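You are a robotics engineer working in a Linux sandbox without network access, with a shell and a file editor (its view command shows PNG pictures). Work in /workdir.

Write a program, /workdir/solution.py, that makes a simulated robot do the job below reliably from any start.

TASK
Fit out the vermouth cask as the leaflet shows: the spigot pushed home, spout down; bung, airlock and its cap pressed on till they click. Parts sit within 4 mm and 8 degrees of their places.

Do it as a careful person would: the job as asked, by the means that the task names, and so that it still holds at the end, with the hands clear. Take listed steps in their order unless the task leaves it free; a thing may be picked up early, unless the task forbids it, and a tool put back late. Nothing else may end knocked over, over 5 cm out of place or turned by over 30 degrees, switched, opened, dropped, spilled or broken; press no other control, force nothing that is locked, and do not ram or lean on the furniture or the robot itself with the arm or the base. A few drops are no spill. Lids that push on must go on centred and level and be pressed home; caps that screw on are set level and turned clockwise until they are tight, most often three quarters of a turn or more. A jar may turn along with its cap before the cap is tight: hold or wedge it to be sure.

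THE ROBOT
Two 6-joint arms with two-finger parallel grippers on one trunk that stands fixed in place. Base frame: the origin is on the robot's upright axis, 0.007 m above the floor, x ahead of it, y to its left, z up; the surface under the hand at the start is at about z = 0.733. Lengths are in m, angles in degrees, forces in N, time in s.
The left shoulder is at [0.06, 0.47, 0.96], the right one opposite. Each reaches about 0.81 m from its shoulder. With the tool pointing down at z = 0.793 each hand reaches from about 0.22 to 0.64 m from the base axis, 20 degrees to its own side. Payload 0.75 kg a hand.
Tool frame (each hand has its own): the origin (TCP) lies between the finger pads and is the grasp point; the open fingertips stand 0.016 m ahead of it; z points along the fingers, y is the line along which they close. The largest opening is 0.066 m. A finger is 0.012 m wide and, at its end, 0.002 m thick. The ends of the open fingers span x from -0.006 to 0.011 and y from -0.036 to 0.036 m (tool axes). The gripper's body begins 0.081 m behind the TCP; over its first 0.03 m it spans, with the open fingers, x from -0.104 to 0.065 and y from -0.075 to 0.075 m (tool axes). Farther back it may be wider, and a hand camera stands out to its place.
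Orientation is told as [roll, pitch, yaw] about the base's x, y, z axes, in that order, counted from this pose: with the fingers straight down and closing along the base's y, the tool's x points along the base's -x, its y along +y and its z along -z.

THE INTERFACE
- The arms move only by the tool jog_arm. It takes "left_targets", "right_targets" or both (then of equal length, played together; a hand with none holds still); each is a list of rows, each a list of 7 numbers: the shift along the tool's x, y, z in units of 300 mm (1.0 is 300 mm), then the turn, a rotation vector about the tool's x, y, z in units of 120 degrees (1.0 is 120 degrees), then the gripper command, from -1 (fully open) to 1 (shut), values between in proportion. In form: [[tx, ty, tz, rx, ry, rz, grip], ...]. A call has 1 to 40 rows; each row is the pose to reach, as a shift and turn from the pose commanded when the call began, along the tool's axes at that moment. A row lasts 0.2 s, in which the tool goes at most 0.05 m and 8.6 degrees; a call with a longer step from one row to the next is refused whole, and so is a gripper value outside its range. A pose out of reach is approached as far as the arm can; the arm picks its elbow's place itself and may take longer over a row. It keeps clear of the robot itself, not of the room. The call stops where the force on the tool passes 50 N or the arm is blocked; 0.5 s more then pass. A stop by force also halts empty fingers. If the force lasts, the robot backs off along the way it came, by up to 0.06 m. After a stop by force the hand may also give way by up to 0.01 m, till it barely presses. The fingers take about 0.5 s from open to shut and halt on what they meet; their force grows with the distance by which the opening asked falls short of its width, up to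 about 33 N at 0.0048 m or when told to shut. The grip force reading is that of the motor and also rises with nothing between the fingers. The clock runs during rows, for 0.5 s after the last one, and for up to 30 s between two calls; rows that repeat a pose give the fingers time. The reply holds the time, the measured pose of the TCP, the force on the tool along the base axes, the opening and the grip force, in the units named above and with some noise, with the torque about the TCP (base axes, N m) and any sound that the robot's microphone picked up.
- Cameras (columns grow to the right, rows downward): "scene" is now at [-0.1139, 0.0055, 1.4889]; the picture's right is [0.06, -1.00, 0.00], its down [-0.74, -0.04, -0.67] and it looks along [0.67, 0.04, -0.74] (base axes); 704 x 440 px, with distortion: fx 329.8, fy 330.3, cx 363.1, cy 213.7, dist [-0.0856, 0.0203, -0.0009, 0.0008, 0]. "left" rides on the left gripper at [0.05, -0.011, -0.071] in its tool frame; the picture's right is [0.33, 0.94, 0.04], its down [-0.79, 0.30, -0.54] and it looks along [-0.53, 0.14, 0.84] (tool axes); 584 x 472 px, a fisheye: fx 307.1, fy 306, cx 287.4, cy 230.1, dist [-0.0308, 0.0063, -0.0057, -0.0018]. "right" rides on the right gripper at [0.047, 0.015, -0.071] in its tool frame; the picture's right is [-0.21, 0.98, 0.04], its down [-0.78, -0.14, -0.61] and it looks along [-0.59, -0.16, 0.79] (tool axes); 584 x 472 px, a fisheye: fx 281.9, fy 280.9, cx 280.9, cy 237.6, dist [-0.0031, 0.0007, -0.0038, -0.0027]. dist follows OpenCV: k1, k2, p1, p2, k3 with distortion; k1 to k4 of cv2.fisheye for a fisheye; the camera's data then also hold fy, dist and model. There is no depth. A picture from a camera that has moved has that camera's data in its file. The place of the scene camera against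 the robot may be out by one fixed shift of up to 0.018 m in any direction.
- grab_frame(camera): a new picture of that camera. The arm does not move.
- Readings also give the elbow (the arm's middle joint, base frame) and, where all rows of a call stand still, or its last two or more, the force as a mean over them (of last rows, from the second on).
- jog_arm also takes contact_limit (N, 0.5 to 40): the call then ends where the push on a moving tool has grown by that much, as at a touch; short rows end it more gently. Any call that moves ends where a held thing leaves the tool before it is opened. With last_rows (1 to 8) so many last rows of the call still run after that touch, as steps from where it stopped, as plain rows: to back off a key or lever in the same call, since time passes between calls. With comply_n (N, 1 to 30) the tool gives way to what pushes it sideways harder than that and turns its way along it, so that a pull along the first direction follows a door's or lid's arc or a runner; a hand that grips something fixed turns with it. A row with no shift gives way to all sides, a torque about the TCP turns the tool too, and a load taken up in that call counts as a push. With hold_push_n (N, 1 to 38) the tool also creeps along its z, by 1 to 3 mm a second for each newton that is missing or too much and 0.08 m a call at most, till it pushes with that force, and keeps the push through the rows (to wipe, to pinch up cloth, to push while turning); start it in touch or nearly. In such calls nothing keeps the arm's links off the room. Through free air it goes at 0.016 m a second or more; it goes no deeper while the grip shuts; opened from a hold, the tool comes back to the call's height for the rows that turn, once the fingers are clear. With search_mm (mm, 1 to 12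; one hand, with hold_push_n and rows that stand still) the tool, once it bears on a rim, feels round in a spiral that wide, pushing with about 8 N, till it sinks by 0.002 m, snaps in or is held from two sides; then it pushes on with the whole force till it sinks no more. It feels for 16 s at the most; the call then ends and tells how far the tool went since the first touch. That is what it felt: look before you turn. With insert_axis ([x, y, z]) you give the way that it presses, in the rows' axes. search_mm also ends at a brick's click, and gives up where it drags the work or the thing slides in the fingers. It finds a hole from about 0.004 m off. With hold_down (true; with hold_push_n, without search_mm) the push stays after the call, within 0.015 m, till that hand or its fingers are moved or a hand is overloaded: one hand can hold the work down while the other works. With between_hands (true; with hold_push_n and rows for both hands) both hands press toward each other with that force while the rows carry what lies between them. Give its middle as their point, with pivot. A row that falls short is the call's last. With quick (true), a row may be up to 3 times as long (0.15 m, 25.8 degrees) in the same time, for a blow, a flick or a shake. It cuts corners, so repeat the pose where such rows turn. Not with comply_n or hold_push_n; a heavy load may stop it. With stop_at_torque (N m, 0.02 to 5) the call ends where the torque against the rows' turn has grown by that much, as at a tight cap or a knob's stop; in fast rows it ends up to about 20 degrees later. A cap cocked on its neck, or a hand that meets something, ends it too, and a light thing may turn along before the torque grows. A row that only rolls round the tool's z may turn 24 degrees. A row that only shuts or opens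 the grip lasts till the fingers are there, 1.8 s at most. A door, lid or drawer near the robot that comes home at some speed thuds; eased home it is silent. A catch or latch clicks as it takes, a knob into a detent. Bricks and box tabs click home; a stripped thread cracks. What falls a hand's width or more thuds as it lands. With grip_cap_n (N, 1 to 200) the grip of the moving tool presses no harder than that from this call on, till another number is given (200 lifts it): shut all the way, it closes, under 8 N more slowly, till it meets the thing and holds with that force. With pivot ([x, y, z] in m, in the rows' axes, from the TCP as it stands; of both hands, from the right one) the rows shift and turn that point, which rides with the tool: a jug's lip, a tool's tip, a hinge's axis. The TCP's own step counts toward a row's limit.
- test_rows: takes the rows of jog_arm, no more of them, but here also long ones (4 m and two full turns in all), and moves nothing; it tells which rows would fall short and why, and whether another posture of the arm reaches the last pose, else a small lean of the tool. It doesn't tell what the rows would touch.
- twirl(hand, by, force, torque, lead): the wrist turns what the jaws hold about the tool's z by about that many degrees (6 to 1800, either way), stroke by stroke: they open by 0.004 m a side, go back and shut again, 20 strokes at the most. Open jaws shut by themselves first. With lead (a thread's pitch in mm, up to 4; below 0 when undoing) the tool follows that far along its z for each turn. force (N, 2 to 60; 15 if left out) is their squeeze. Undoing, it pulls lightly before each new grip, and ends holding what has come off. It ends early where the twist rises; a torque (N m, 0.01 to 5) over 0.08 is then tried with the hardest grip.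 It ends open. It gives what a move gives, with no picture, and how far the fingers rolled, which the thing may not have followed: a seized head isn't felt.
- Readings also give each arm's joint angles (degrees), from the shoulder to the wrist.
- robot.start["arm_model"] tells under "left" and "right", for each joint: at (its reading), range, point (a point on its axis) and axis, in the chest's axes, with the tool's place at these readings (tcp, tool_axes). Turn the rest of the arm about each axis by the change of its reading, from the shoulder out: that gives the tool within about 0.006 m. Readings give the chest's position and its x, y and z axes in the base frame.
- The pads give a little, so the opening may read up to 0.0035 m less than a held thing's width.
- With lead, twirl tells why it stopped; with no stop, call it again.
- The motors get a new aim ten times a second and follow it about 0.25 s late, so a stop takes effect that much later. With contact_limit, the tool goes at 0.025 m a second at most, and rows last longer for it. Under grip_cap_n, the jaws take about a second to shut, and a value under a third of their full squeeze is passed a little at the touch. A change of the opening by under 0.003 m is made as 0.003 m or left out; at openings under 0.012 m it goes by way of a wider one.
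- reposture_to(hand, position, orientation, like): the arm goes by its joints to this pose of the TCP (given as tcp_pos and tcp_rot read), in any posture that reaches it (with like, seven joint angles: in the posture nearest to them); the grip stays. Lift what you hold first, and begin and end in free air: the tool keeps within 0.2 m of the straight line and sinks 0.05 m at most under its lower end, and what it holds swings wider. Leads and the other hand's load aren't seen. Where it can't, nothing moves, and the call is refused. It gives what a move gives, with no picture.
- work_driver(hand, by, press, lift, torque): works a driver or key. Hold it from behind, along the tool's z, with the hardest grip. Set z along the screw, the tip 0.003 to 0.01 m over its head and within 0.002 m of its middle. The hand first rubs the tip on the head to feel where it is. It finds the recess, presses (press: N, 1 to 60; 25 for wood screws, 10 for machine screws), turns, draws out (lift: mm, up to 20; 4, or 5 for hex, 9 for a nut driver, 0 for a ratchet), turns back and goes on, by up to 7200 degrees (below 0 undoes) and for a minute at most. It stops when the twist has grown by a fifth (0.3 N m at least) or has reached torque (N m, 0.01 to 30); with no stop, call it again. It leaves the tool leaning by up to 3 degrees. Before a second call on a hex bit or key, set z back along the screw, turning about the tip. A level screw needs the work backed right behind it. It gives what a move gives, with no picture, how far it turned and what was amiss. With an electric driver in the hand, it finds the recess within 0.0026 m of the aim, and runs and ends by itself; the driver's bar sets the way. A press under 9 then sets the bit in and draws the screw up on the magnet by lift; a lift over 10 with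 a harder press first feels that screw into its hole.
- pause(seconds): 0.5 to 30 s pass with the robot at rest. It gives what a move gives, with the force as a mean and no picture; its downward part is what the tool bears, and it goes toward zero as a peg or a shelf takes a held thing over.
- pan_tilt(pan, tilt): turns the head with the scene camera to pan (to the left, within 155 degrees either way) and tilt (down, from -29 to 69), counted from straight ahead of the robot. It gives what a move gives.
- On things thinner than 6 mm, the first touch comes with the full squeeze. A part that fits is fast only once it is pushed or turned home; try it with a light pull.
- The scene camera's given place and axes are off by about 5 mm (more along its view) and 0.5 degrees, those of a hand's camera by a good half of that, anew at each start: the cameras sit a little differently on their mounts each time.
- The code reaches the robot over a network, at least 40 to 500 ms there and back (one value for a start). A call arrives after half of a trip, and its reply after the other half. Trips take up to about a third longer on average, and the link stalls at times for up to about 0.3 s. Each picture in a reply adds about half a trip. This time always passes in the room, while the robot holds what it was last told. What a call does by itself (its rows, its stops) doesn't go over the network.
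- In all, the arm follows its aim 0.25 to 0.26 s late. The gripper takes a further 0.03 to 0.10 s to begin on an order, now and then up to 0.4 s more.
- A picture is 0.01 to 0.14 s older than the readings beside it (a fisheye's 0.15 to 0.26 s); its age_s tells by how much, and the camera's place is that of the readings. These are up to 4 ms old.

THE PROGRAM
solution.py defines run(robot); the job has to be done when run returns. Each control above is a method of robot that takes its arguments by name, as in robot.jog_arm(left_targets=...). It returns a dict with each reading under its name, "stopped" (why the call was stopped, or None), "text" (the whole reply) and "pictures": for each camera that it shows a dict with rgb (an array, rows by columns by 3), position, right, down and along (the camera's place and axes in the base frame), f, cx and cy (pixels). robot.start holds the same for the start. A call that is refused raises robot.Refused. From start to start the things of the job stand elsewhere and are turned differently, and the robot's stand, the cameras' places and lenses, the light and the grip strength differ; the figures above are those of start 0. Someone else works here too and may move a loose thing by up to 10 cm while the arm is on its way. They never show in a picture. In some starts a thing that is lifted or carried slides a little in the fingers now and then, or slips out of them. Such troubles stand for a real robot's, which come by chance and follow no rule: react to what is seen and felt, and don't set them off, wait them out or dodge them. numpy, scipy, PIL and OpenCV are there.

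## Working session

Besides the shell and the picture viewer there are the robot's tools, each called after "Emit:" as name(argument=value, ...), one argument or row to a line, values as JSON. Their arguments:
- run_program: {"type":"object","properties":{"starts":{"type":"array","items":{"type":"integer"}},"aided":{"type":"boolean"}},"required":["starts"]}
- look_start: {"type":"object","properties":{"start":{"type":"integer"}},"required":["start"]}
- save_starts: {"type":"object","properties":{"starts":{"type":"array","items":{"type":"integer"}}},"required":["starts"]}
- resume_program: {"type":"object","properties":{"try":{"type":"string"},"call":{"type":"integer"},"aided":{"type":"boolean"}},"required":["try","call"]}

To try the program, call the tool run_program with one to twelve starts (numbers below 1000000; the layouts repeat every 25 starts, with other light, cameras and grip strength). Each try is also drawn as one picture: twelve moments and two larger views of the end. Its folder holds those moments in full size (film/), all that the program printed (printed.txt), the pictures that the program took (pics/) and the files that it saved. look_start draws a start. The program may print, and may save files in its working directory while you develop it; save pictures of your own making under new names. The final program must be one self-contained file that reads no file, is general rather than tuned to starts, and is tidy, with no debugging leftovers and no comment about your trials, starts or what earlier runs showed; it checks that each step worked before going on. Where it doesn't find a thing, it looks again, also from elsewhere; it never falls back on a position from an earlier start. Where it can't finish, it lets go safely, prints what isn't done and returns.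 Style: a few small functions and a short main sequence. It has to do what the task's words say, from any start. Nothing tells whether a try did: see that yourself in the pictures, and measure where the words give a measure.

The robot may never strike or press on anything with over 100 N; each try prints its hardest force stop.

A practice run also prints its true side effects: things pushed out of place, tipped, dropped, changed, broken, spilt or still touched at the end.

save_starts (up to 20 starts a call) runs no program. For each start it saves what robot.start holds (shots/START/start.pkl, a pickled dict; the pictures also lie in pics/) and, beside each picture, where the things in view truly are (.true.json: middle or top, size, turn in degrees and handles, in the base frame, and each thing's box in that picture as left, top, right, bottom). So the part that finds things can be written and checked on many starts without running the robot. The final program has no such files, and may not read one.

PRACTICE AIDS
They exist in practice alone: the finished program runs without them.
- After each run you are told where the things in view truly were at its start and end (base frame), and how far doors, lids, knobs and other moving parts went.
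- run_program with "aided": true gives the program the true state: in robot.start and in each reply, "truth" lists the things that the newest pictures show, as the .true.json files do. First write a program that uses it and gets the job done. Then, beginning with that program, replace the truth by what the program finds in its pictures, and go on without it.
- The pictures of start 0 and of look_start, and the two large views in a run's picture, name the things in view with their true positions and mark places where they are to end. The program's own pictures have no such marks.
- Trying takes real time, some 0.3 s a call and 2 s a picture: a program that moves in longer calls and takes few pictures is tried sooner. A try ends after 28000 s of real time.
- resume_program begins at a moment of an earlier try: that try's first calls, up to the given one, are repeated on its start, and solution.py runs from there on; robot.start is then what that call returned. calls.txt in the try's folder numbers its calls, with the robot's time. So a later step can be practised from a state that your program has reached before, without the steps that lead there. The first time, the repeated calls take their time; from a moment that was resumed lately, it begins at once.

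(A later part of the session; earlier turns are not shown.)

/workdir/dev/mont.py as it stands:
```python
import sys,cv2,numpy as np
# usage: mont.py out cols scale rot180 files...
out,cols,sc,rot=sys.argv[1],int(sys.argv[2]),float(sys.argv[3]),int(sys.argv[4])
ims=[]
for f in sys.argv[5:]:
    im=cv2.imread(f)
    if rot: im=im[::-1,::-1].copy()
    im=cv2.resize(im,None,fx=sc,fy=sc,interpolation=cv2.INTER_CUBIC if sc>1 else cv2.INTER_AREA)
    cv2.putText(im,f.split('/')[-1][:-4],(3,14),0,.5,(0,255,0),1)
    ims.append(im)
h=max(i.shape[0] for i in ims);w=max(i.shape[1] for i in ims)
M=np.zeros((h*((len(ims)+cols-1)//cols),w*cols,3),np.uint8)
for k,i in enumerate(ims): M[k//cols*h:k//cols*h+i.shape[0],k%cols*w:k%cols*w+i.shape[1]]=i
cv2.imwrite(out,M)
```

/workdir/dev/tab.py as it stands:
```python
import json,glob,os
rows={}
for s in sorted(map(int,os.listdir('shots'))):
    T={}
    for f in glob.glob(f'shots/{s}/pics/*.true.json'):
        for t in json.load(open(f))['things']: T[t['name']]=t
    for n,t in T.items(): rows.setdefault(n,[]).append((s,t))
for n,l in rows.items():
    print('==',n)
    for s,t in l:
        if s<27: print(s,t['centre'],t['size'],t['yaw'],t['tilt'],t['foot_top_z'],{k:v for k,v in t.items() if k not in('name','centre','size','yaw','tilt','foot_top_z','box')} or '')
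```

View /workdir/dev/v.jpg

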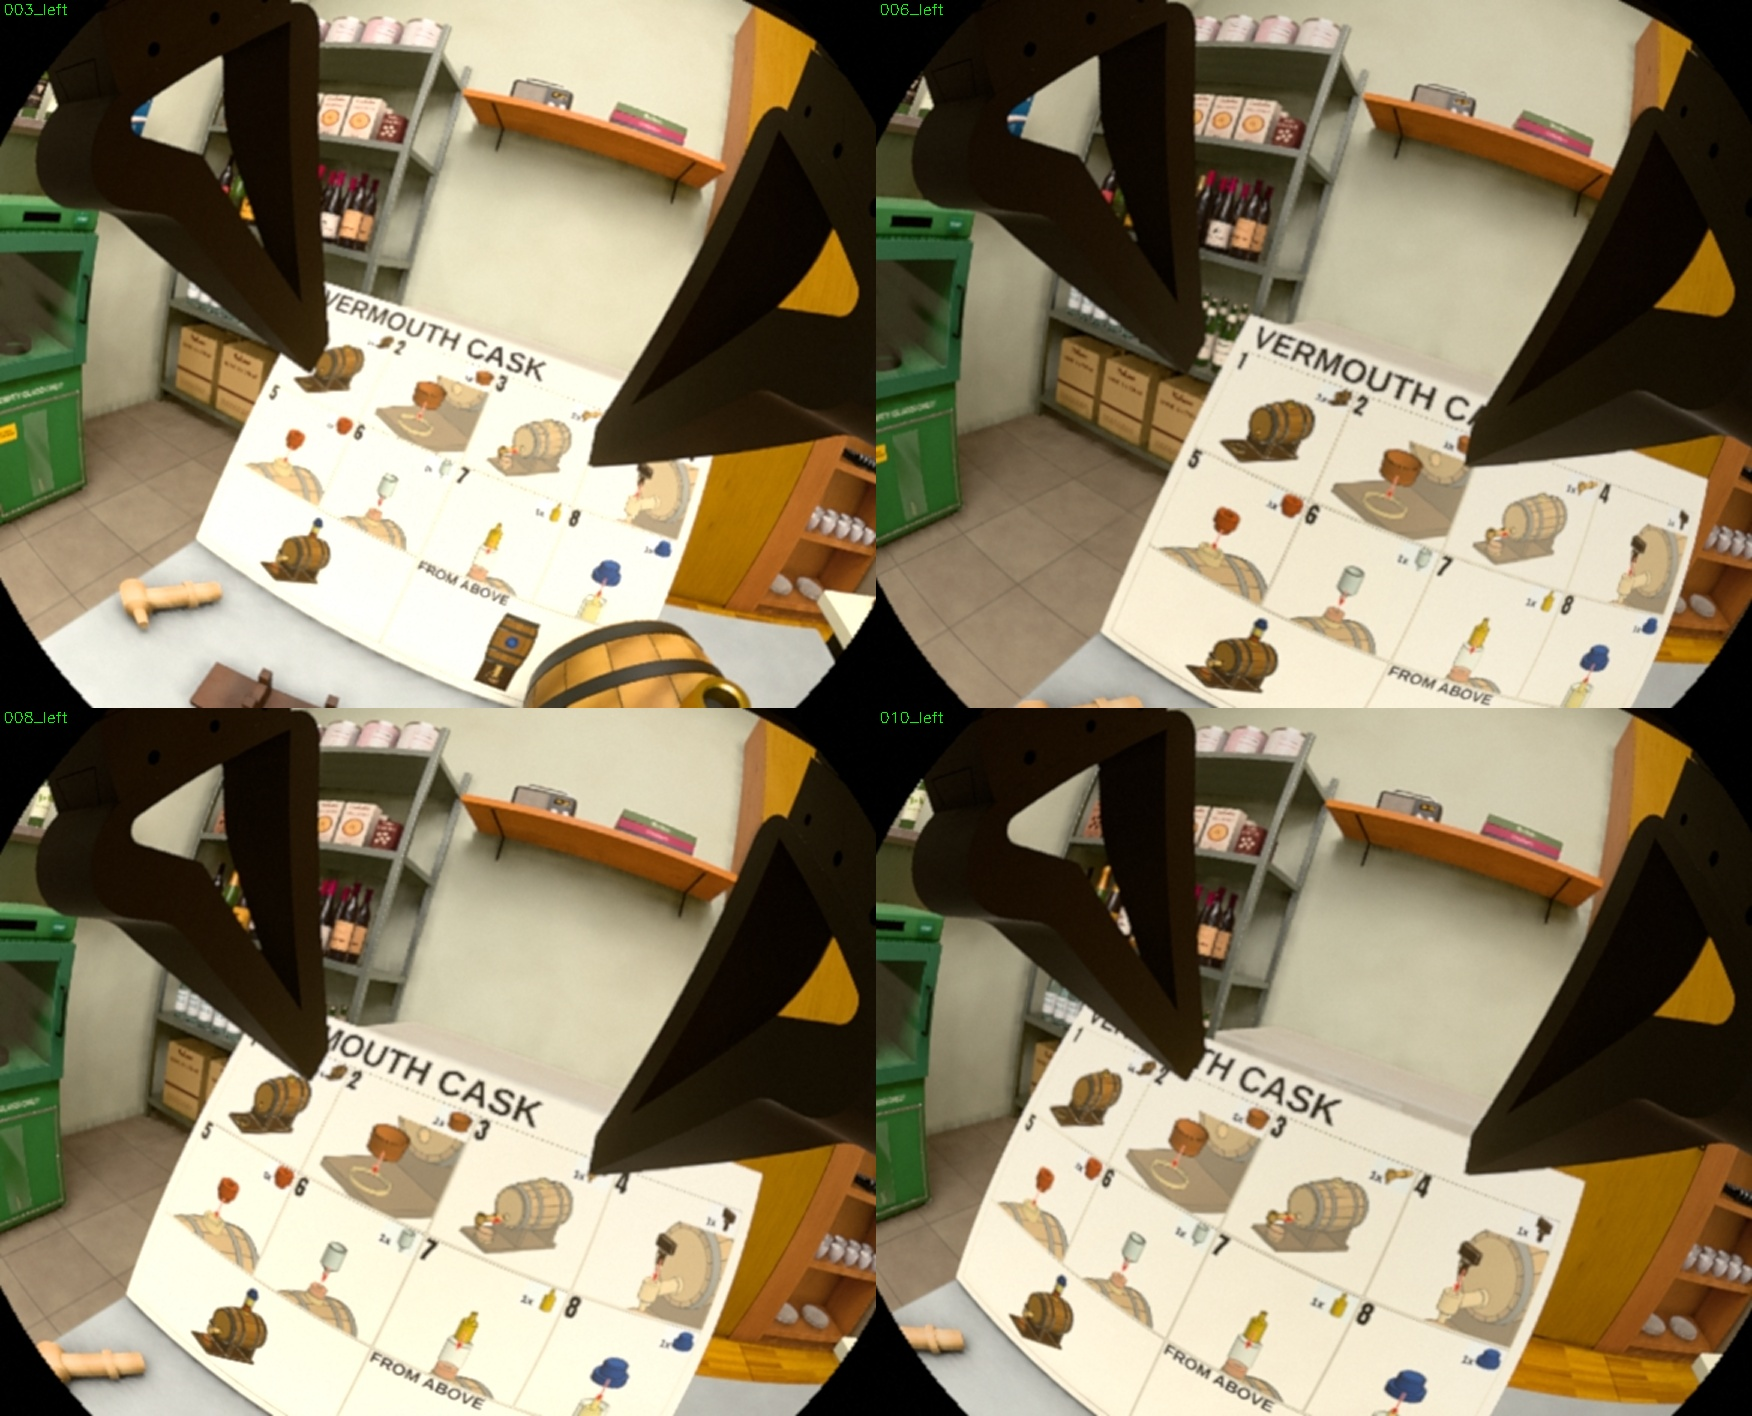

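```bash
cd /workdir
cat > dev/lib.py <<'E'
import numpy as np, pickle, time, cv2
from scipy.spatial.transform import Rotation as Rot
np.set_printoptions(precision=4,suppress=True,linewidth=200)
R0=np.diag([-1.,1,-1]); D=np.pi/180
def rpy(r): return Rot.from_euler('xyz',r,degrees=True).as_matrix()@R0
def to_rpy(R): return Rot.from_matrix(R@R0).as_euler('xyz',degrees=True)
def Rz(a): c,s=np.cos(a),np.sin(a); return np.array([[c,-s,0],[s,c,0],[0,0,1]])
def Ry(a): c,s=np.cos(a),np.sin(a); return np.array([[c,0,s],[0,1,0],[-s,0,c]])
def Rx(a): c,s=np.cos(a),np.sin(a); return np.array([[1,0,0],[0,c,-s],[0,s,c]])
def rv(v): return cv2.Rodrigues(np.asarray(v,float))[0]
def logR(R): return Rot.from_matrix(R).as_rotvec()
def TT(R=np.eye(3),p=(0,0,0)): T=np.eye(4);T[:3,:3]=R;T[:3,3]=p;return T
inv=np.linalg.inv;norm=np.linalg.norm
def unit(v): v=np.asarray(v,float);return v/norm(v,axis=-1,keepdims=True)
def app(T,P): return np.asarray(P)@T[:3,:3].T+T[:3,3]
SH={'left':np.array([.06,.47,.96]),'right':np.array([.06,-.47,.96])}
UP=np.array([.05955,0,.3]);L1=norm(UP);L2=.3;L3=.1997;OFF=np.arctan2(UP[0],UP[2])
LO=np.array([-175,-104,14,-175,-105,-175])*D;HI=np.array([175,70,178,175,126,175])*D
def canon(side,q):
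    s=1 if side=='right' else -1
    return np.array(q)[[0,1,3,4,5,6]]*D*[s,1,1,s,1,s]
def fk(side,a,full=False):
    R1=Rz(a[0]);R2=R1@Ry(a[1]);e=SH[side]+R2@UP;R3=R2@Ry(a[2]);w=e+R3[:,2]*L2
    R4=R3@Rz(a[3]);R5=R4@Ry(a[4]);R6=R5@Rz(a[5]);T=TT(R6,w+L3*R6[:,2])
    if full: return T,np.array([SH[side],SH[side],e,w,w,w]),np.array([R1[:,2],R2[:,1],R3[:,1],R4[:,2],R5[:,1],R6[:,2]])
    return T
def ik(side,T,near=None):
    w=T[:3,3]-L3*T[:3,2]-SH[side];d=norm(w);c=(d*d-L1*L1-L2*L2)/(2*L1*L2)
    if abs(c)>1: return None
    b=np.arccos(c);a1=np.arctan2(w[1],w[0])
    a2=np.arctan2(np.hypot(w[0],w[1]),w[2])-np.arctan2(L2*np.sin(b),L1+L2*c)-OFF;a3=b+OFF
    M=(Rz(a1)@Ry(a2+a3)).T@T[:3,:3]
    a=np.array([a1,a2,a3,np.arctan2(M[1,2],M[0,2]),np.arccos(np.clip(M[2,2],-1,1)),np.arctan2(M[2,1],-M[2,0])])
    if near is not None:
        f=a.copy();f[4]*=-1;f[[3,5]]-=np.sign(f[[3,5]])*np.pi
        if norm(f-near)<norm(a-near): a=f
    return a
def ok(a): return a is not None and (a>LO+.03).all() and (a<HI-.03).all()
def camT(p):
    M=np.array([p['right'],p['down'],p['along']]).T;u,_,v=np.linalg.svd(M);return TT(u@v,p['position'])
def project(p,P):
    P=np.asarray(P);r=np.hypot(P[...,0],P[...,1])+1e-12;t=np.arctan2(r,P[...,2]);k=p['dist'];t2=np.minimum(t*t,1.7)
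    d=t*(1+t2*(k[0]+t2*(k[1]+t2*(k[2]+t2*k[3]))))/r
    return np.stack([p['cx']+p['f']*d*P[...,0],p['cy']+p['fy']*d*P[...,1]],-1)
def unproject(p,uv):
    uv=np.asarray(uv,float);x=(uv[...,0]-p['cx'])/p['f'];y=(uv[...,1]-p['cy'])/p['fy'];d=np.hypot(x,y)+1e-12;t=d.copy();k=p['dist']
    for _ in range(12):
        t2=np.minimum(t*t,1.7);t=d/(1+t2*(k[0]+t2*(k[1]+t2*(k[2]+t2*k[3]))))
    return np.stack([np.sin(t)*x/d,np.sin(t)*y/d,np.cos(t)],-1)
LOG=[]
def save(): pickle.dump(LOG,open('log.pkl','wb'))
class Arm:
    def __init__(s,robot,side):
        s.robot=robot;s.side=side;s.take(robot.start);s.cmd=s.T.copy();s.g=-1
        s.mount=inv(s.T)@camT(robot.start['pictures'][side])
    def take(s,r):
        s.r=r;s.T=TT(rpy(r[s.side+'_tcp_rot']),r[s.side+'_tcp_pos']);s.a=canon(s.side,r[s.side+'_joint angles'])
    def play(s,Ts,g=None,hold=2,**kw):
        if g is not None:s.g=g
        Ts=list(Ts)+[Ts[-1]]*hold
        for i in range(0,len(Ts),40):
            rows=[]
            for T in Ts[i:i+40]:
                d=inv(s.cmd)@T;rows.append([float(x) for x in [*(d[:3,3]/.3),*(logR(d[:3,:3])/D/120),s.g]])
            s.take(s.robot.jog_arm(**{s.side+'_targets':rows},**kw));s.cmd=T.copy()
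            LOG.append(dict(kind='move',side=s.side,cmd=s.cmd,T=s.T,a=s.a,r=s.r))
            if s.r['stopped']: print('STOP',s.r['stopped']);break
    def line(s,T,step=.04,**kw):
        d=inv(s.cmd)@T;w=logR(d[:3,:3]);n=int(max(norm(d[:3,3])/step,norm(w)/D/8))+1
        s.play([s.cmd@TT(rv(w*k/n),d[:3,3]*k/n) for k in range(1,n+1)],**kw)
    def joint(s,a,**kw):
        a0=ik(s.side,s.cmd,s.a)
        for n in range(1,200):
            Ts=[s.cmd]+[fk(s.side,a0+(a-a0)*k/n) for k in range(1,n+1)]
            ds=[inv(A)@B for A,B in zip(Ts,Ts[1:])]
            if all(norm(d[:3,3])<.04 and norm(logR(d[:3,:3]))<8*D for d in ds):break
        s.play(Ts[1:],**kw)
    def look(s,tag=''):
        r=s.robot.grab_frame(camera=s.side);p=r['pictures'][s.side]
        LOG.append(dict(kind='pic',tag=tag,side=s.side,cmd=s.cmd,T=s.T,a=s.a,pic=p,truth=r.get('truth'),w=s.r[s.side+'_gripper_width']))
        return p
E
cat > solution.py <<'E'
import sys;sys.path.insert(0,'/workdir/dev')
from lib import *
def safe(side,a):
    T,P,_=fk(side,a,True)
    pts=app(T,[[0,0,.02],[.07,.08,-.07],[.07,-.08,-.07],[-.11,.08,-.07],[-.11,-.08,-.07]])
    return pts[:,2].min()>.975 and pts[:,0].max()<.58 and pts[:,0].min()>.12 and a[4]>15*D
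def run(robot):
    rng=np.random.default_rng(int(robot.start['left_tcp_pos'][0]*1e4))
    A={s:Arm(robot,s) for s in('left','right')}
    LOG.append(dict(kind='start',r=robot.start))
    for s,arm in A.items():
        arm.look()
        arm.joint(ik(s,TT(R0,[.3,SH[s][1]*1.1,1.08])));arm.look()
    for s,arm in A.items():
        sg=np.sign(SH[s][1]);n=0
        while n<26:
            p=np.array([rng.uniform(.2,.55),sg*rng.uniform(-.1,.45),rng.uniform(.98,1.08)])
            R=rv([*rng.normal(0,.4,2),0])@Rz(rng.uniform(-2.2,2.2)-sg*.6)@R0
            T=TT(R,p);a=ik(s,T)
            if not ok(a) or not all(safe(s,arm.a+(a-arm.a)*k) for k in np.linspace(0.1,1,12)):continue
            C=T@arm.mount
            if unit(np.array([.5,.08,.8])-C[:3,3])@C[:3,2]<.8: continue
            arm.joint(a,hold=4);arm.look();n+=1
        arm.joint(ik(s,TT(R0,[.3,SH[s][1]*1.1,1.08])));arm.look()
    save()
E
```

```text
(no output)
```

Emit:
run_program(
  starts=[0,10,20],
  aided=true,
)

```text
start 0: the program ran to its end; ended at 269 s after 114 calls; force stops 0; side effects: none; picture: runs/005_start0/film.png
truly, at the start (base frame, m): vermouth cask middle [0.46, -0.038, 0.827], turned -94.0 degrees; wooden spigot middle [0.646, 0.278, 0.746], turned -48.0 degrees; spigot handle middle [0.407, 0.121, 0.752], turned -90.0 degrees; copper drip cup middle [0.357, 0.243, 0.746], turned 59.0 degrees; airlock float middle [0.561, -0.212, 0.758], turned -90.0 degrees; bored bung middle [0.272, -0.377, 0.746], turned -157.0 degrees; airlock body middle [0.307, -0.155, 0.752], turned 87.0 degrees; airlock cap middle [0.28, -0.238, 0.746], turned 161.0 degrees; fittings block middle [0.46, -0.346, 0.744], turned -83.0 degrees; tap rest middle [0.579, 0.169, 0.753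], turned -97.0 degrees
truly, at the end (base frame, m): vermouth cask middle [0.46, -0.038, 0.827], turned -94.0 degrees; wooden spigot middle [0.646, 0.278, 0.746], turned -48.0 degrees; spigot handle middle [0.407, 0.121, 0.752], turned -90.0 degrees; copper drip cup middle [0.357, 0.243, 0.746], turned 59.0 degrees; airlock float middle [0.561, -0.212, 0.758], turned -90.0 degrees; bored bung middle [0.272, -0.377, 0.746], turned -157.0 degrees; airlock body middle [0.307, -0.155, 0.752], turned 87.0 degrees; airlock cap middle [0.28, -0.238, 0.746], turned 161.0 degrees; fittings block middle [0.46, -0.346, 0.744], turned -83.0 degrees

start 10: the program ran to its end; ended at 201 s after 114 calls; force stops 0; side effects: none; picture: runs/005_start10/film.png
truly, at the start (base frame, m): vermouth cask middle [0.492, 0.091, 0.84], turned -89.0 degrees; wooden spigot middle [0.479, 0.355, 0.755], turned -95.0 degrees; spigot handle middle [0.31, -0.222, 0.762], turned -18.0 degrees; copper drip cup middle [0.506, 0.265, 0.755], turned -20.0 degrees; airlock float middle [0.418, -0.108, 0.767], turned -38.0 degrees; bored bung middle [0.334, -0.121, 0.755], turned 137.0 degrees; airlock body middle [0.249, -0.212, 0.761], turned 66.0 degrees; airlock cap middle [0.657, -0.174, 0.755], turned -177.0 degrees; fittings block middle [0.541, -0.211, 0.753], turned -79.0 degrees
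truly, at the end (base frame, m): vermouth cask middle [0.492, 0.091, 0.84], turned -89.0 degrees; wooden spigot middle [0.479, 0.355, 0.755], turned -95.0 degrees; spigot handle middle [0.31, -0.222, 0.762], turned -18.0 degrees; copper drip cup middle [0.506, 0.265, 0.755], turned -20.0 degrees; airlock float middle [0.418, -0.108, 0.767], turned -38.0 degrees; bored bung middle [0.334, -0.121, 0.755], turned 137.0 degrees; airlock body middle [0.249, -0.212, 0.761], turned 66.0 degrees; airlock cap middle [0.657, -0.174, 0.755], turned -177.0 degrees; bread tray middle [0.577, -0.734, 0.759], turned 68.0 degrees

start 20: the program ran to its end; ended at 209 s after 114 calls; force stops 0; side effects: none; picture: runs/005_start20/film.png
truly, at the start (base frame, m): vermouth cask middle [0.393, 0.057, 0.837], turned -94.0 degrees; wooden spigot middle [0.329, 0.319, 0.748], turned 116.0 degrees; spigot handle middle [0.525, -0.132, 0.755], turned -19.0 degrees; copper drip cup middle [0.337, -0.216, 0.748], turned 145.0 degrees; airlock float middle [0.372, -0.102, 0.761], turned -106.0 degrees; bored bung middle [0.351, -0.292, 0.748], turned 86.0 degrees; airlock body middle [0.299, -0.113, 0.754], turned -142.0 degrees; airlock cap middle [0.523, 0.218, 0.748], turned 86.0 degrees; tap rest middle [0.423, 0.247, 0.756], turned -127.0 degrees; fittings block middle [0.443, -0.179, 0.746], turned -94.0 degrees; leaflet middle [0.69, 0.168, 0.858], turned -98.0 degrees
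truly, at the end (base frame, m): vermouth cask middle [0.393, 0.057, 0.837], turned -94.0 degrees; wooden spigot middle [0.329, 0.319, 0.748], turned 116.0 degrees; spigot handle middle [0.525, -0.132, 0.755], turned -19.0 degrees; copper drip cup middle [0.337, -0.216, 0.748], turned 145.0 degrees; airlock float middle [0.372, -0.102, 0.761], turned -106.0 degrees; bored bung middle [0.351, -0.292, 0.748], turned 86.0 degrees; airlock body middle [0.299, -0.113, 0.754], turned -142.0 degrees; airlock cap middle [0.523, 0.218, 0.748], turned 86.0 degrees; tap rest middle [0.423, 0.247, 0.756], turned -127.0 degrees
```

```bash
df -h /workdir
```

```text
Filesystem      Size  Used Avail Use% Mounted on
/dev/vda        252G  1.7G   80G   3% /
```

```bash
cd /workdir; python3 dev/mont.py dev/v.jpg 4 0.75 1 $(ls runs/005_start20/pics/*.png | awk 'NR%5==4' | head -12)
```

```text
(no output)
```

View /workdir/dev/v.jpg

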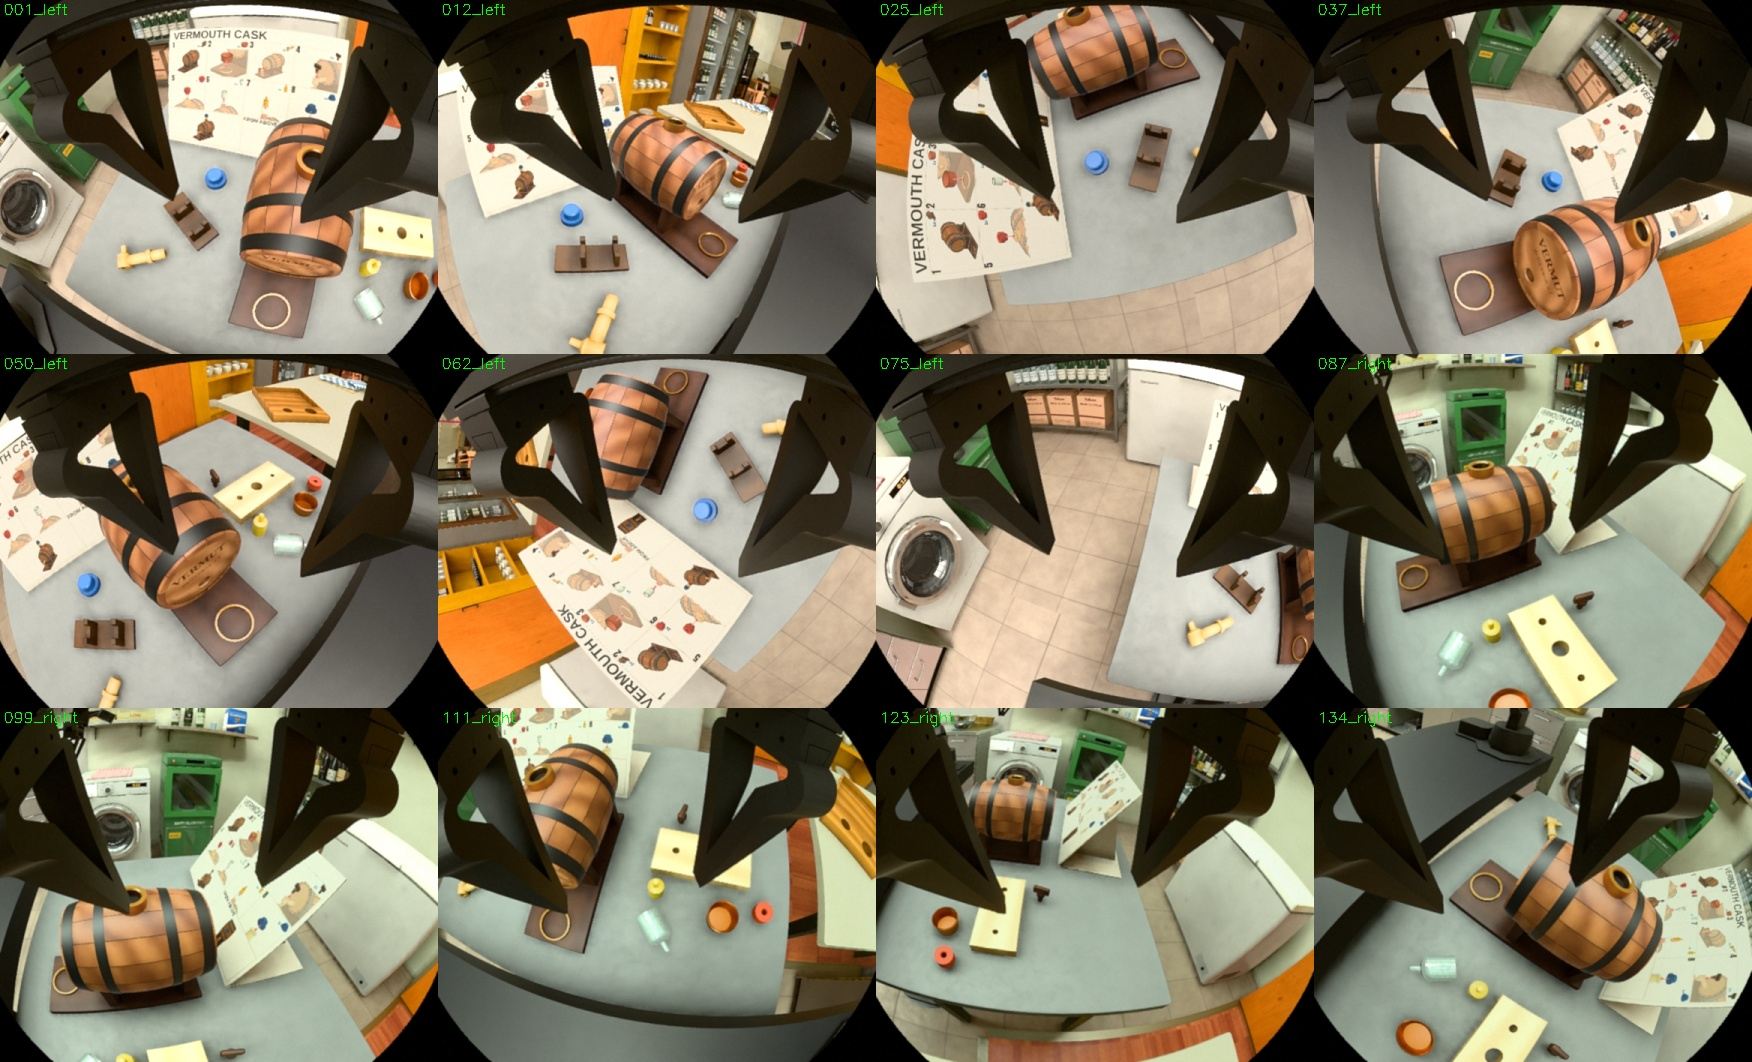

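```bash
cd /workdir; cat > dev/ba.py <<'E'
from lib import *
import scipy.sparse as sp
from scipy.sparse.csgraph import connected_components
sift=cv2.SIFT_create(contrastThreshold=.02)
def feats(p):
    g=cv2.cvtColor(p['rgb'],cv2.COLOR_RGB2GRAY)
    k,d=sift.detectAndCompute(g,None)
    uv=np.array([x.pt for x in k])-.25
    return uv,np.sqrt(d/d.sum(1,keepdims=True)),unproject(p,uv),np.array([x.size for x in k])
def skew(v):
    S=np.zeros(v.shape[:-1]+(3,3));S[...,0,1]=-v[...,2];S[...,0,2]=v[...,1];S[...,1,2]=-v[...,0];return S-np.swapaxes(S,-1,-2)
def match(F,C,i,j,tol,same):
    S=F[i][1]@F[j][1].T;b=S.argmax(1);r=np.arange(len(b));s1=S[r,b].copy();mut=S.argmax(0)[b]==r;S[r,b]=0;s2=S.max(1)
    m=mut&((1-s1)<.6*(1-s2))&(s1>.9)
    a,b=r[m],b[m]
    u=F[i][2][a]@C[i][:3,:3].T;v=F[j][2][b]@C[j][:3,:3].T;t=unit(C[j][:3,3]-C[i][:3,3]+1e-9)
    e=np.abs((unit(np.cross(t,u))*v).sum(1));m=e<tol
    if same: m&=norm(F[i][0][a]-F[j][0][b],axis=1)>12
    a,b=a[m],b[m]
    if len(a)<10: return a[:0],b[:0]
    if tol>.02:
        x=F[i][2][a];y=F[j][2][b]
        E,m=cv2.findEssentialMat(x[:,:2]/x[:,2:],y[:,:2]/y[:,2:],np.eye(3),cv2.RANSAC,.99,.004)
        if m is None or m.sum()<9: return a[:0],b[:0]
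        m=m.ravel()>0;a,b=a[m],b[m]
    return a,b
def tracks(F,C,sides,tol):
    off=np.cumsum([0]+[len(f[0]) for f in F]);I=[];J=[]
    for i in range(len(F)):
        for j in range(i):
            if C[i][:3,2]@C[j][:3,2]<.2: continue
            a,b=match(F,C,i,j,tol,sides[i]==sides[j]);I+=list(a+off[i]);J+=list(b+off[j])
    n,lab=connected_components(sp.coo_matrix((np.ones(len(I)),(I,J)),shape=(off[-1],)*2),directed=False)
    cam=np.repeat(np.arange(len(F)),np.diff(off));keep=np.bincount(lab)[lab]>=3
    ray=np.concatenate([f[2] for f in F])[keep];cam=cam[keep];pt=np.unique(lab[keep],return_inverse=True)[1]
    return cam,pt,ray
def solve(C0,C,cam,pt,ray,scales):
    C=np.array(C);n=pt.max()+1
    d=np.einsum('nij,nj->ni',C[cam,:3,:3],ray);Pm=np.eye(3)-d[:,:,None]*d[:,None,:]
    A=np.zeros((n,3,3));b=np.zeros((n,3));np.add.at(A,pt,Pm+1e-3*np.eye(3));np.add.at(b,pt,np.einsum('nij,nj->ni',Pm,C[cam,:3,3])+1e-3*(C[cam,:3,3]+d*1.5))
    X=np.linalg.solve(A,b[...,None])[...,0]
    for sc in scales:
        d=np.einsum('nij,nj->ni',C[cam,:3,:3],ray);v=X[pt]-C[cam,:3,3];L=norm(v,axis=1);u=v/L[:,None];r=u-d;e=norm(r,axis=1)
        w=1/(1+(e/sc)**2)/.0015
        Jx=(np.eye(3)-u[:,:,None]*u[:,None,:])/L[:,None,None]*w[:,None,None];Jc=np.concatenate([-Jx,skew(d)*w[:,None,None]],2)
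        ar=np.arange(len(pt)+1);Jp=sp.bsr_matrix((Jx,pt,ar),shape=(3*len(pt),3*n)).tocsr();Jq=sp.bsr_matrix((Jc,cam,ar),shape=(3*len(pt),6*len(C))).tocsr();rr=(r*w[:,None]).ravel()
        A=np.zeros((n,3,3));np.add.at(A,pt,np.swapaxes(Jx,1,2)@Jx+np.eye(3)*(30/L**2)[:,None,None]);Ai=sp.bsr_matrix((inv(A),np.arange(n),np.arange(n+1))).tocsr()
        B=Jq.T@Jp;pw=np.tile([1/.03**2]*3+[1/.2**2]*3,len(C));dev=np.array([[*(c[:3,3]-c0[:3,3]),*logR(c[:3,:3]@c0[:3,:3].T)] for c,c0 in zip(C,C0)])
        H=(Jq.T@Jq-B@Ai@B.T).toarray();g=Jq.T@rr-B@(Ai@(Jp.T@rr))+pw*dev.ravel()
        dq=-np.linalg.solve(H+np.diag(pw),g);X-=(Ai@(Jp.T@rr+B.T@dq)).reshape(-1,3)
        for c,q in zip(C,dq.reshape(-1,6)): c[:3,3]+=q[:3];c[:3,:3]=rv(q[3:])@c[:3,:3]
    print('obs',len(e),'pts',n,'med px',np.median(e)*300,'inl',(e<.004).mean())
    return C,X,np.bincount(cam[e<.004],minlength=len(C)),H
def run(d):
    V=[v for v in pickle.load(open(d+'/log.pkl','rb')) if v['kind']=='pic']
    F=[feats(v['pic']) for v in V];C0=[camT(v['pic']) for v in V];S=[v['side'] for v in V]
    C,X,n,H=solve(C0,C0,*tracks(F,C0,S,.15),[.1]*4+[.03]*4+[.01]*5+[.004]*8)
    C,X,n,H=solve(C0,C,*tracks(F,C,S,.006),[.01]*4+[.003]*15)
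    pickle.dump((C,X,n,H),open(d+'/ba.pkl','wb'))
    return V,C0,C,n
if __name__=='__main__':
    import sys
    for d in sys.argv[1:]:
        V,C0,C,n=run(d);print(n)
E
time python3 dev/ba.py runs/005_start{0,10,20}
cat > dev/a1.py <<'E'
from lib import *
d='runs/005_start20'
V=[v for v in pickle.load(open(d+'/log.pkl','rb')) if v['kind']=='pic'];C,X,n,H=pickle.load(open(d+'/ba.pkl','rb'))
for v,c,k in list(zip(V,C,n))[::2]:
    c0=camT(v['pic']);T=c@inv(c0)@v['T'];R=Rz(v['a'][0])
    print(v['side'][0],k,np.round(v['a']/D),np.round((T[:3,3]-v['T'][:3,3])@R*1e3,1),np.round(logR(c[:3,:3]@c0[:3,:3].T)@R/D,1))
E
python3 dev/a1.py
```

```text
obs 18598 pts 2598 med px 0.3539338641713965 inl 0.7648671900204324
obs 19009 pts 2750 med px 0.3111229930930803 inl 0.7996738387079805
[486 129  65  26 225 269 225 359 449 284 262 220 231 457 216 593 559 453 227 236 414 465 180 328 247 428 461 285 360 517 137 234 151 273 290 215 202 147 153 124 314 349 250 293 182 197 125 270 230
 108 202 192  86 195 220  68 301  37]
obs 17981 pts 2783 med px 0.3850802707747547 inl 0.7470107335520828
obs 18065 pts 2952 med px 0.3189271827363359 inl 0.7956269028508165
[378 126 150  55 154 289 381 270 357 313 229 216 130 467 273 386 225 211  33 449 343 168 366 222 366 351 344 309 196 415 126  86 160 369 210 290 342 213 354 276 293 303 113 316 141 132 141 222 178
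 115 186 269 387 321 308 154 144  52]
obs 21218 pts 3088 med px 0.3460910768540466 inl 0.7742482797624658
obs 22090 pts 3352 med px 0.30523400345383045 inl 0.8088727931190584
[443 193 167  59 305 376 369 322 329 219 286 538 475 339 479 300 492 158 453 313 293 217 388 344 517 571 334 663 594 427 186 274 119 392 292 311 182 151 328 378 350 253 267 230 213 175 295 185 335
 278 195 148 146 256 286 350 264  66]
l 443 [-53.  21.  66.  -0.  94. -53.] [ 4.4 10.8 -5.9] [ 1.2  2.3 -0.9]
r 167 [50.  6. 82.  0. 93. 50.] [ 17.7   4.7 -16.1] [-2.8  0.3  3.9]
l 305 [-54.  23.  68.  20.  70.  52.] [-2.   2.  -5.9] [ 1.1  2.3 -0.1]
l 369 [-28.  -1. 113. -48.  60.  53.] [13.8 -6.6  1.3] [ 0.1  0.6 -2.2]
l 329 [-61.  34.  47.  12. 102. -14.] [-0.9 12.6 -5.1] [ 1.2  2.5 -0.5]
l 286 [-31.   8.  89.  27.  77.  83.] [  8.1 -21.1  -3.1] [0.8 1.6 0.3]
l 475 [-53.  17.  70.  22.  91.   7.] [ 7.1  1.9 -6.4] [1.1 2.2 0. ]
l 479 [-48. -10. 107.  15.  85.  -2.] [22.   1.3 -4.3] [ 1.2  2.1 -0.2]
l 492 [-67. -19. 125.  31.  58. -34.] [14.7 19.1 -5.1] [1.7 2.4 0.6]
l 453 [-64.  -5. 106.  22.  84. -32.] [15.2 15.5 -4.2] [1.5 2.5 0.2]
l 293 [-60.  21.  72.  -3.  86.  -1.] [ 2.6 16.7 -5.3] [ 1.2  2.4 -1. ]
l 388 [-62.  -6. 108.   5.  80. -64.] [13.6 19.5 -4.3] [ 1.4  2.6 -0.5]
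l 517 [  8. -53. 134. -23.  71.  88.] [ 12.1 -40.8  -9.7] [-0.1  0.8 -1.9]
l 334 [-36.  12.  90. -24.  59.  64.] [ 4.4 -5.2 -1.4] [ 0.7  1.4 -1.7]
l 594 [-77.   2.  92.  38.  72.  -4.] [  0.6  19.3 -13.1] [1.5 2.6 0.7]
l 186 [ 12. -21. 108.  -1.  94.  12.] [  6.4 -46.8  -5.7] [-0.2  1.1 -0.9]
r 119 [  29.    1.   93.  -15.   80. -108.] [  8.2  31.9 -11.3] [-3.4  1.2  3.5]
r 292 [ 21. -39. 146.  53.  36.  35.] [ 18.8  32.5 -16.2] [-4.5 -2.6  4.2]
r 182 [ 43. -32. 130. -16.  70. -67.] [ 31.8  18.7 -12.5] [-4.   1.6  3.5]
r 328 [ 70.   8.  82. -11.  79.  26.] [ 16.4 -12.1 -13.7] [-4.   1.7  3.6]
r 350 [ 42.  30.  48.   7.  81. -37.] [  1.4  15.5 -12.5] [-4.3  0.1  3.4]
r 267 [ 55.   9.  84. -28.  96. -17.] [ 20.5   9.2 -10. ] [-2.5  2.4  2.7]
r 213 [-20.   5.  94.  45. 105. -68.] [-29.1  44.6 -15.9] [ 0.3 -2.6  4.2]
r 295 [36. 10. 83.  6. 80. -6.] [ 11.2  18.9 -10.8] [-3.1  0.1  4.3]
r 335 [ 67.  27.  62. -20.  71. -81.] [ 5.4 -4.1 -9.1] [-5.1  2.2  2.8]
r 195 [  7.   6.  88.  12.  68. -87.] [-12.1  43.1 -12.2] [-3.5 -0.5  4.2]
r 146 [ 50. -30. 122. -22.  93. -41.] [ 36.4  13.4 -15.3] [-2.8  2.1  3. ]
r 286 [ 40.  20.  72. -26.  62. -69.] [ 2.8 24.2 -8.1] [-4.9  1.9  2.4]
r 264 [41. 12. 89. 14. 51. 66.] [  7.3  12.7 -11.1] [-4.6 -0.7  4.3]
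real	0m55.272s
user	1m37.338s
sys	0m2.172s
```

```bash
cd /workdir; cat > dev/a2.py <<'E'
from lib import *
from scipy.optimize import least_squares
import sys
def load(d):
    L=pickle.load(open(d+'/log.pkl','rb'));V=[v for v in L if v['kind']=='pic'];C,X,n,H=pickle.load(open(d+'/ba.pkl','rb'))
    for s in('left','right'):
        Ms=[inv(v['T'])@camT(v['pic']) for v in V if v['side']==s];M=TT(Rot.from_matrix([m[:3,:3] for m in Ms]).mean().as_matrix(),np.median([m[:3,3] for m in Ms],0))
        prev=None
        for v,c,k in zip(V,C,n):
            if v['side']!=s: continue
            v['M']=M;v['C']=c;v['n']=k;v['q']=ik(s,camT(v['pic'])@inv(M),v['a']);v['qc']=ik(s,v['cmd'],v['a'])
            v['dir']=np.zeros(6) if prev is None else np.sign(v['q']-prev);prev=v['q']
    return V
def grav(side,a):
    T,P,A=fk(side,a,True)
    ms=[(.8,P[1]+(P[2]-P[1])*.68,1),(.32,P[2]+(P[3]-P[2])*.35,2),(.41,P[2]+(P[3]-P[2])*.84,2),(.9,app(T,[-.01,0,-.13]),5)]
    return np.array([sum(m*np.cross(c-P[j],[0,0,-9.81])@A[j] for m,c,l in ms if j<=l) for j in range(6)])
def X6(x): return TT(rv(x[3:]),x[:3])
if __name__=='__main__':
  for d in sys.argv[1:]:
    VV=load(d)
    for s in('left','right'):
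        V=[v for v in VV if v['n']>100 and v['side']==s][1:]
        G=[grav(s,v['q']) for v in V]
        for use in ([0,0,0],[1,0,0],[1,1,0],[1,1,1]):
            def res(x):
                out=[]
                for v,g in zip(V,G):
                    T=X6(x[:6])@fk(s,v['q']+x[13:19]+use[0]*x[19:25]*g+use[1]*x[25:31]*v['dir']+use[2]*x[31:37]*np.tanh(g/.05))@v['M']@X6(x[7:13])
                    out.append([*((T[:3,3]-v['C'][:3,3]*(1+x[6]))*1e3),*(logR(T[:3,:3]@v['C'][:3,:3].T)/D*6)])
                return np.r_[np.ravel(out),x*5,x[7:10]*200,x[10:13]*100,x[13]*1e3]
            r=least_squares(res,np.zeros(37));x=r.x;e=r.fun[:6*len(V)].reshape(-1,6)
            print(d[-3:],s,use,'rms mm %.2f deg %.3f'%(e[:,:3].std(),e[:,3:].std()/6),end=' ')
            print('off',np.round(x[13:19]/D,1),'c',np.round(x[19:25]/D,2),'b',np.round(x[25:31]/D,2),'gb',np.round(x[31:]/D,2),'sc %.3f'%x[6]) if use[1] else print()
E
python3 dev/a2.py runs/005_start{0,10,20} | tr -s ' '
```

```text
rt0 left [0, 0, 0] rms mm 0.40 deg 0.029 
rt0 left [1, 0, 0] rms mm 0.38 deg 0.028 
rt0 left [1, 1, 0] rms mm 0.38 deg 0.029 off [-0. -0.5 -0.5 0.3 -1.2 0.4] c [ 0. -0.01 0.03 -0.12 -0.16 0.73] b [ 0.01 0.01 -0. -0.01 -0. 0. ] gb [0. 0. 0. 0. 0. 0.] sc 0.052
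rt0 left [1, 1, 1] rms mm 0.38 deg 0.029 off [-0. -0.3 -0.3 0.3 -1.2 0.4] c [-0. -0.01 0.04 -0.07 -0.24 0.48] b [ 0.01 0. -0. -0.01 -0.01 0. ] gb [-0. -0.27 -0.26 -0.01 0.02 0.02] sc 0.052
rt0 right [0, 0, 0] rms mm 0.33 deg 0.031 
rt0 right [1, 0, 0] rms mm 0.32 deg 0.029 
rt0 right [1, 1, 0] rms mm 0.32 deg 0.028 off [-0. -0.5 0.1 2.9 -2.3 -1.2] c [ 0. 0. -0.04 -0.03 -0.12 -0.53] b [-0. 0. -0.01 -0. -0. 0.01] gb [0. 0. 0. 0. 0. 0.] sc 0.053
rt0 right [1, 1, 1] rms mm 0.31 deg 0.028 off [-0. -0.3 0.1 2.9 -2.3 -1.2] c [ 0. 0. -0.04 0.06 -0.05 1.43] b [-0. 0.01 -0.01 -0. -0. 0.01] gb [ 0. -0.25 0.07 -0.02 -0.01 -0.12] sc 0.053
t10 left [0, 0, 0] rms mm 0.34 deg 0.035 
t10 left [1, 0, 0] rms mm 0.32 deg 0.034 
t10 left [1, 1, 0] rms mm 0.32 deg 0.033 off [0. 0.1 0.6 0.9 2.3 3. ] c [-0. -0.01 -0.2 -0.03 0.2 1.08] b [ 0.01 0.01 0.02 -0.01 0.02 -0. ] gb [0. 0. 0. 0. 0. 0.] sc 0.042
t10 left [1, 1, 1] rms mm 0.32 deg 0.032 off [0. 0. 0.3 0.9 2.3 3. ] c [-0. -0. -0.2 -0.11 0.16 -0.83] b [ 0. 0.01 0.02 -0.01 0.02 -0. ] gb [-0. 0.04 0.3 0.02 0.01 0.12] sc 0.042
t10 right [0, 0, 0] rms mm 0.34 deg 0.034 
t10 right [1, 0, 0] rms mm 0.34 deg 0.029 
t10 right [1, 1, 0] rms mm 0.33 deg 0.029 off [-0. 0.1 0.5 3.9 1. 0.9] c [-0. 0.01 -0.16 -0.02 -0.12 0.08] b [ 0.01 -0.01 0. 0.01 -0.01 0.01] gb [0. 0. 0. 0. 0. 0.] sc 0.042
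t10 right [1, 1, 1] rms mm 0.33 deg 0.027 off [-0. 0.1 0.2 3.9 1. 0.9] c [ 0. 0.01 -0.16 -0.1 -0.04 2.98] b [ 0.01 -0.01 0. 0.01 -0.01 0.01] gb [ 0. 0.07 0.24 0.02 -0.02 -0.19] sc 0.042
t20 left [0, 0, 0] rms mm 0.31 deg 0.038 
t20 left [1, 0, 0] rms mm 0.30 deg 0.036 
t20 left [1, 1, 0] rms mm 0.29 deg 0.034 off [ 0. 0.2 -0.1 -0.5 2.6 0.3] c [ 0. 0. 0.06 -0.2 -0.17 0.34] b [ 0.02 0.01 0.02 -0.02 -0.01 0.01] gb [0. 0. 0. 0. 0. 0.] sc 0.102
t20 left [1, 1, 1] rms mm 0.30 deg 0.033 off [ 0. 0.2 -0. -0.5 2.6 0.3] c [-0. 0. 0.06 -0.27 -0.16 -0.75] b [ 0.02 0.01 0.02 -0.01 -0.01 0.01] gb [ 0. -0.01 -0.03 0.02 -0. 0.07] sc 0.102
t20 right [0, 0, 0] rms mm 0.31 deg 0.029 
t20 right [1, 0, 0] rms mm 0.30 deg 0.028 
t20 right [1, 1, 0] rms mm 0.29 deg 0.026 off [-0. -0. 0.4 -2.3 1.5 -4.1] c [-0. 0. -0.11 -0.02 0.12 1.13] b [-0.01 0. -0. -0. 0. -0.03] gb [0. 0. 0. 0. 0. 0.] sc 0.100
t20 right [1, 1, 1] rms mm 0.29 deg 0.025 off [-0. -0. 0.2 -2.3 1.5 -4.1] c [-0. 0.01 -0.1 -0.06 0.03 1.71] b [-0.01 0. -0. -0. -0. -0.03] gb [-0. -0.01 0.21 0.01 0.02 -0.04] sc 0.100
```

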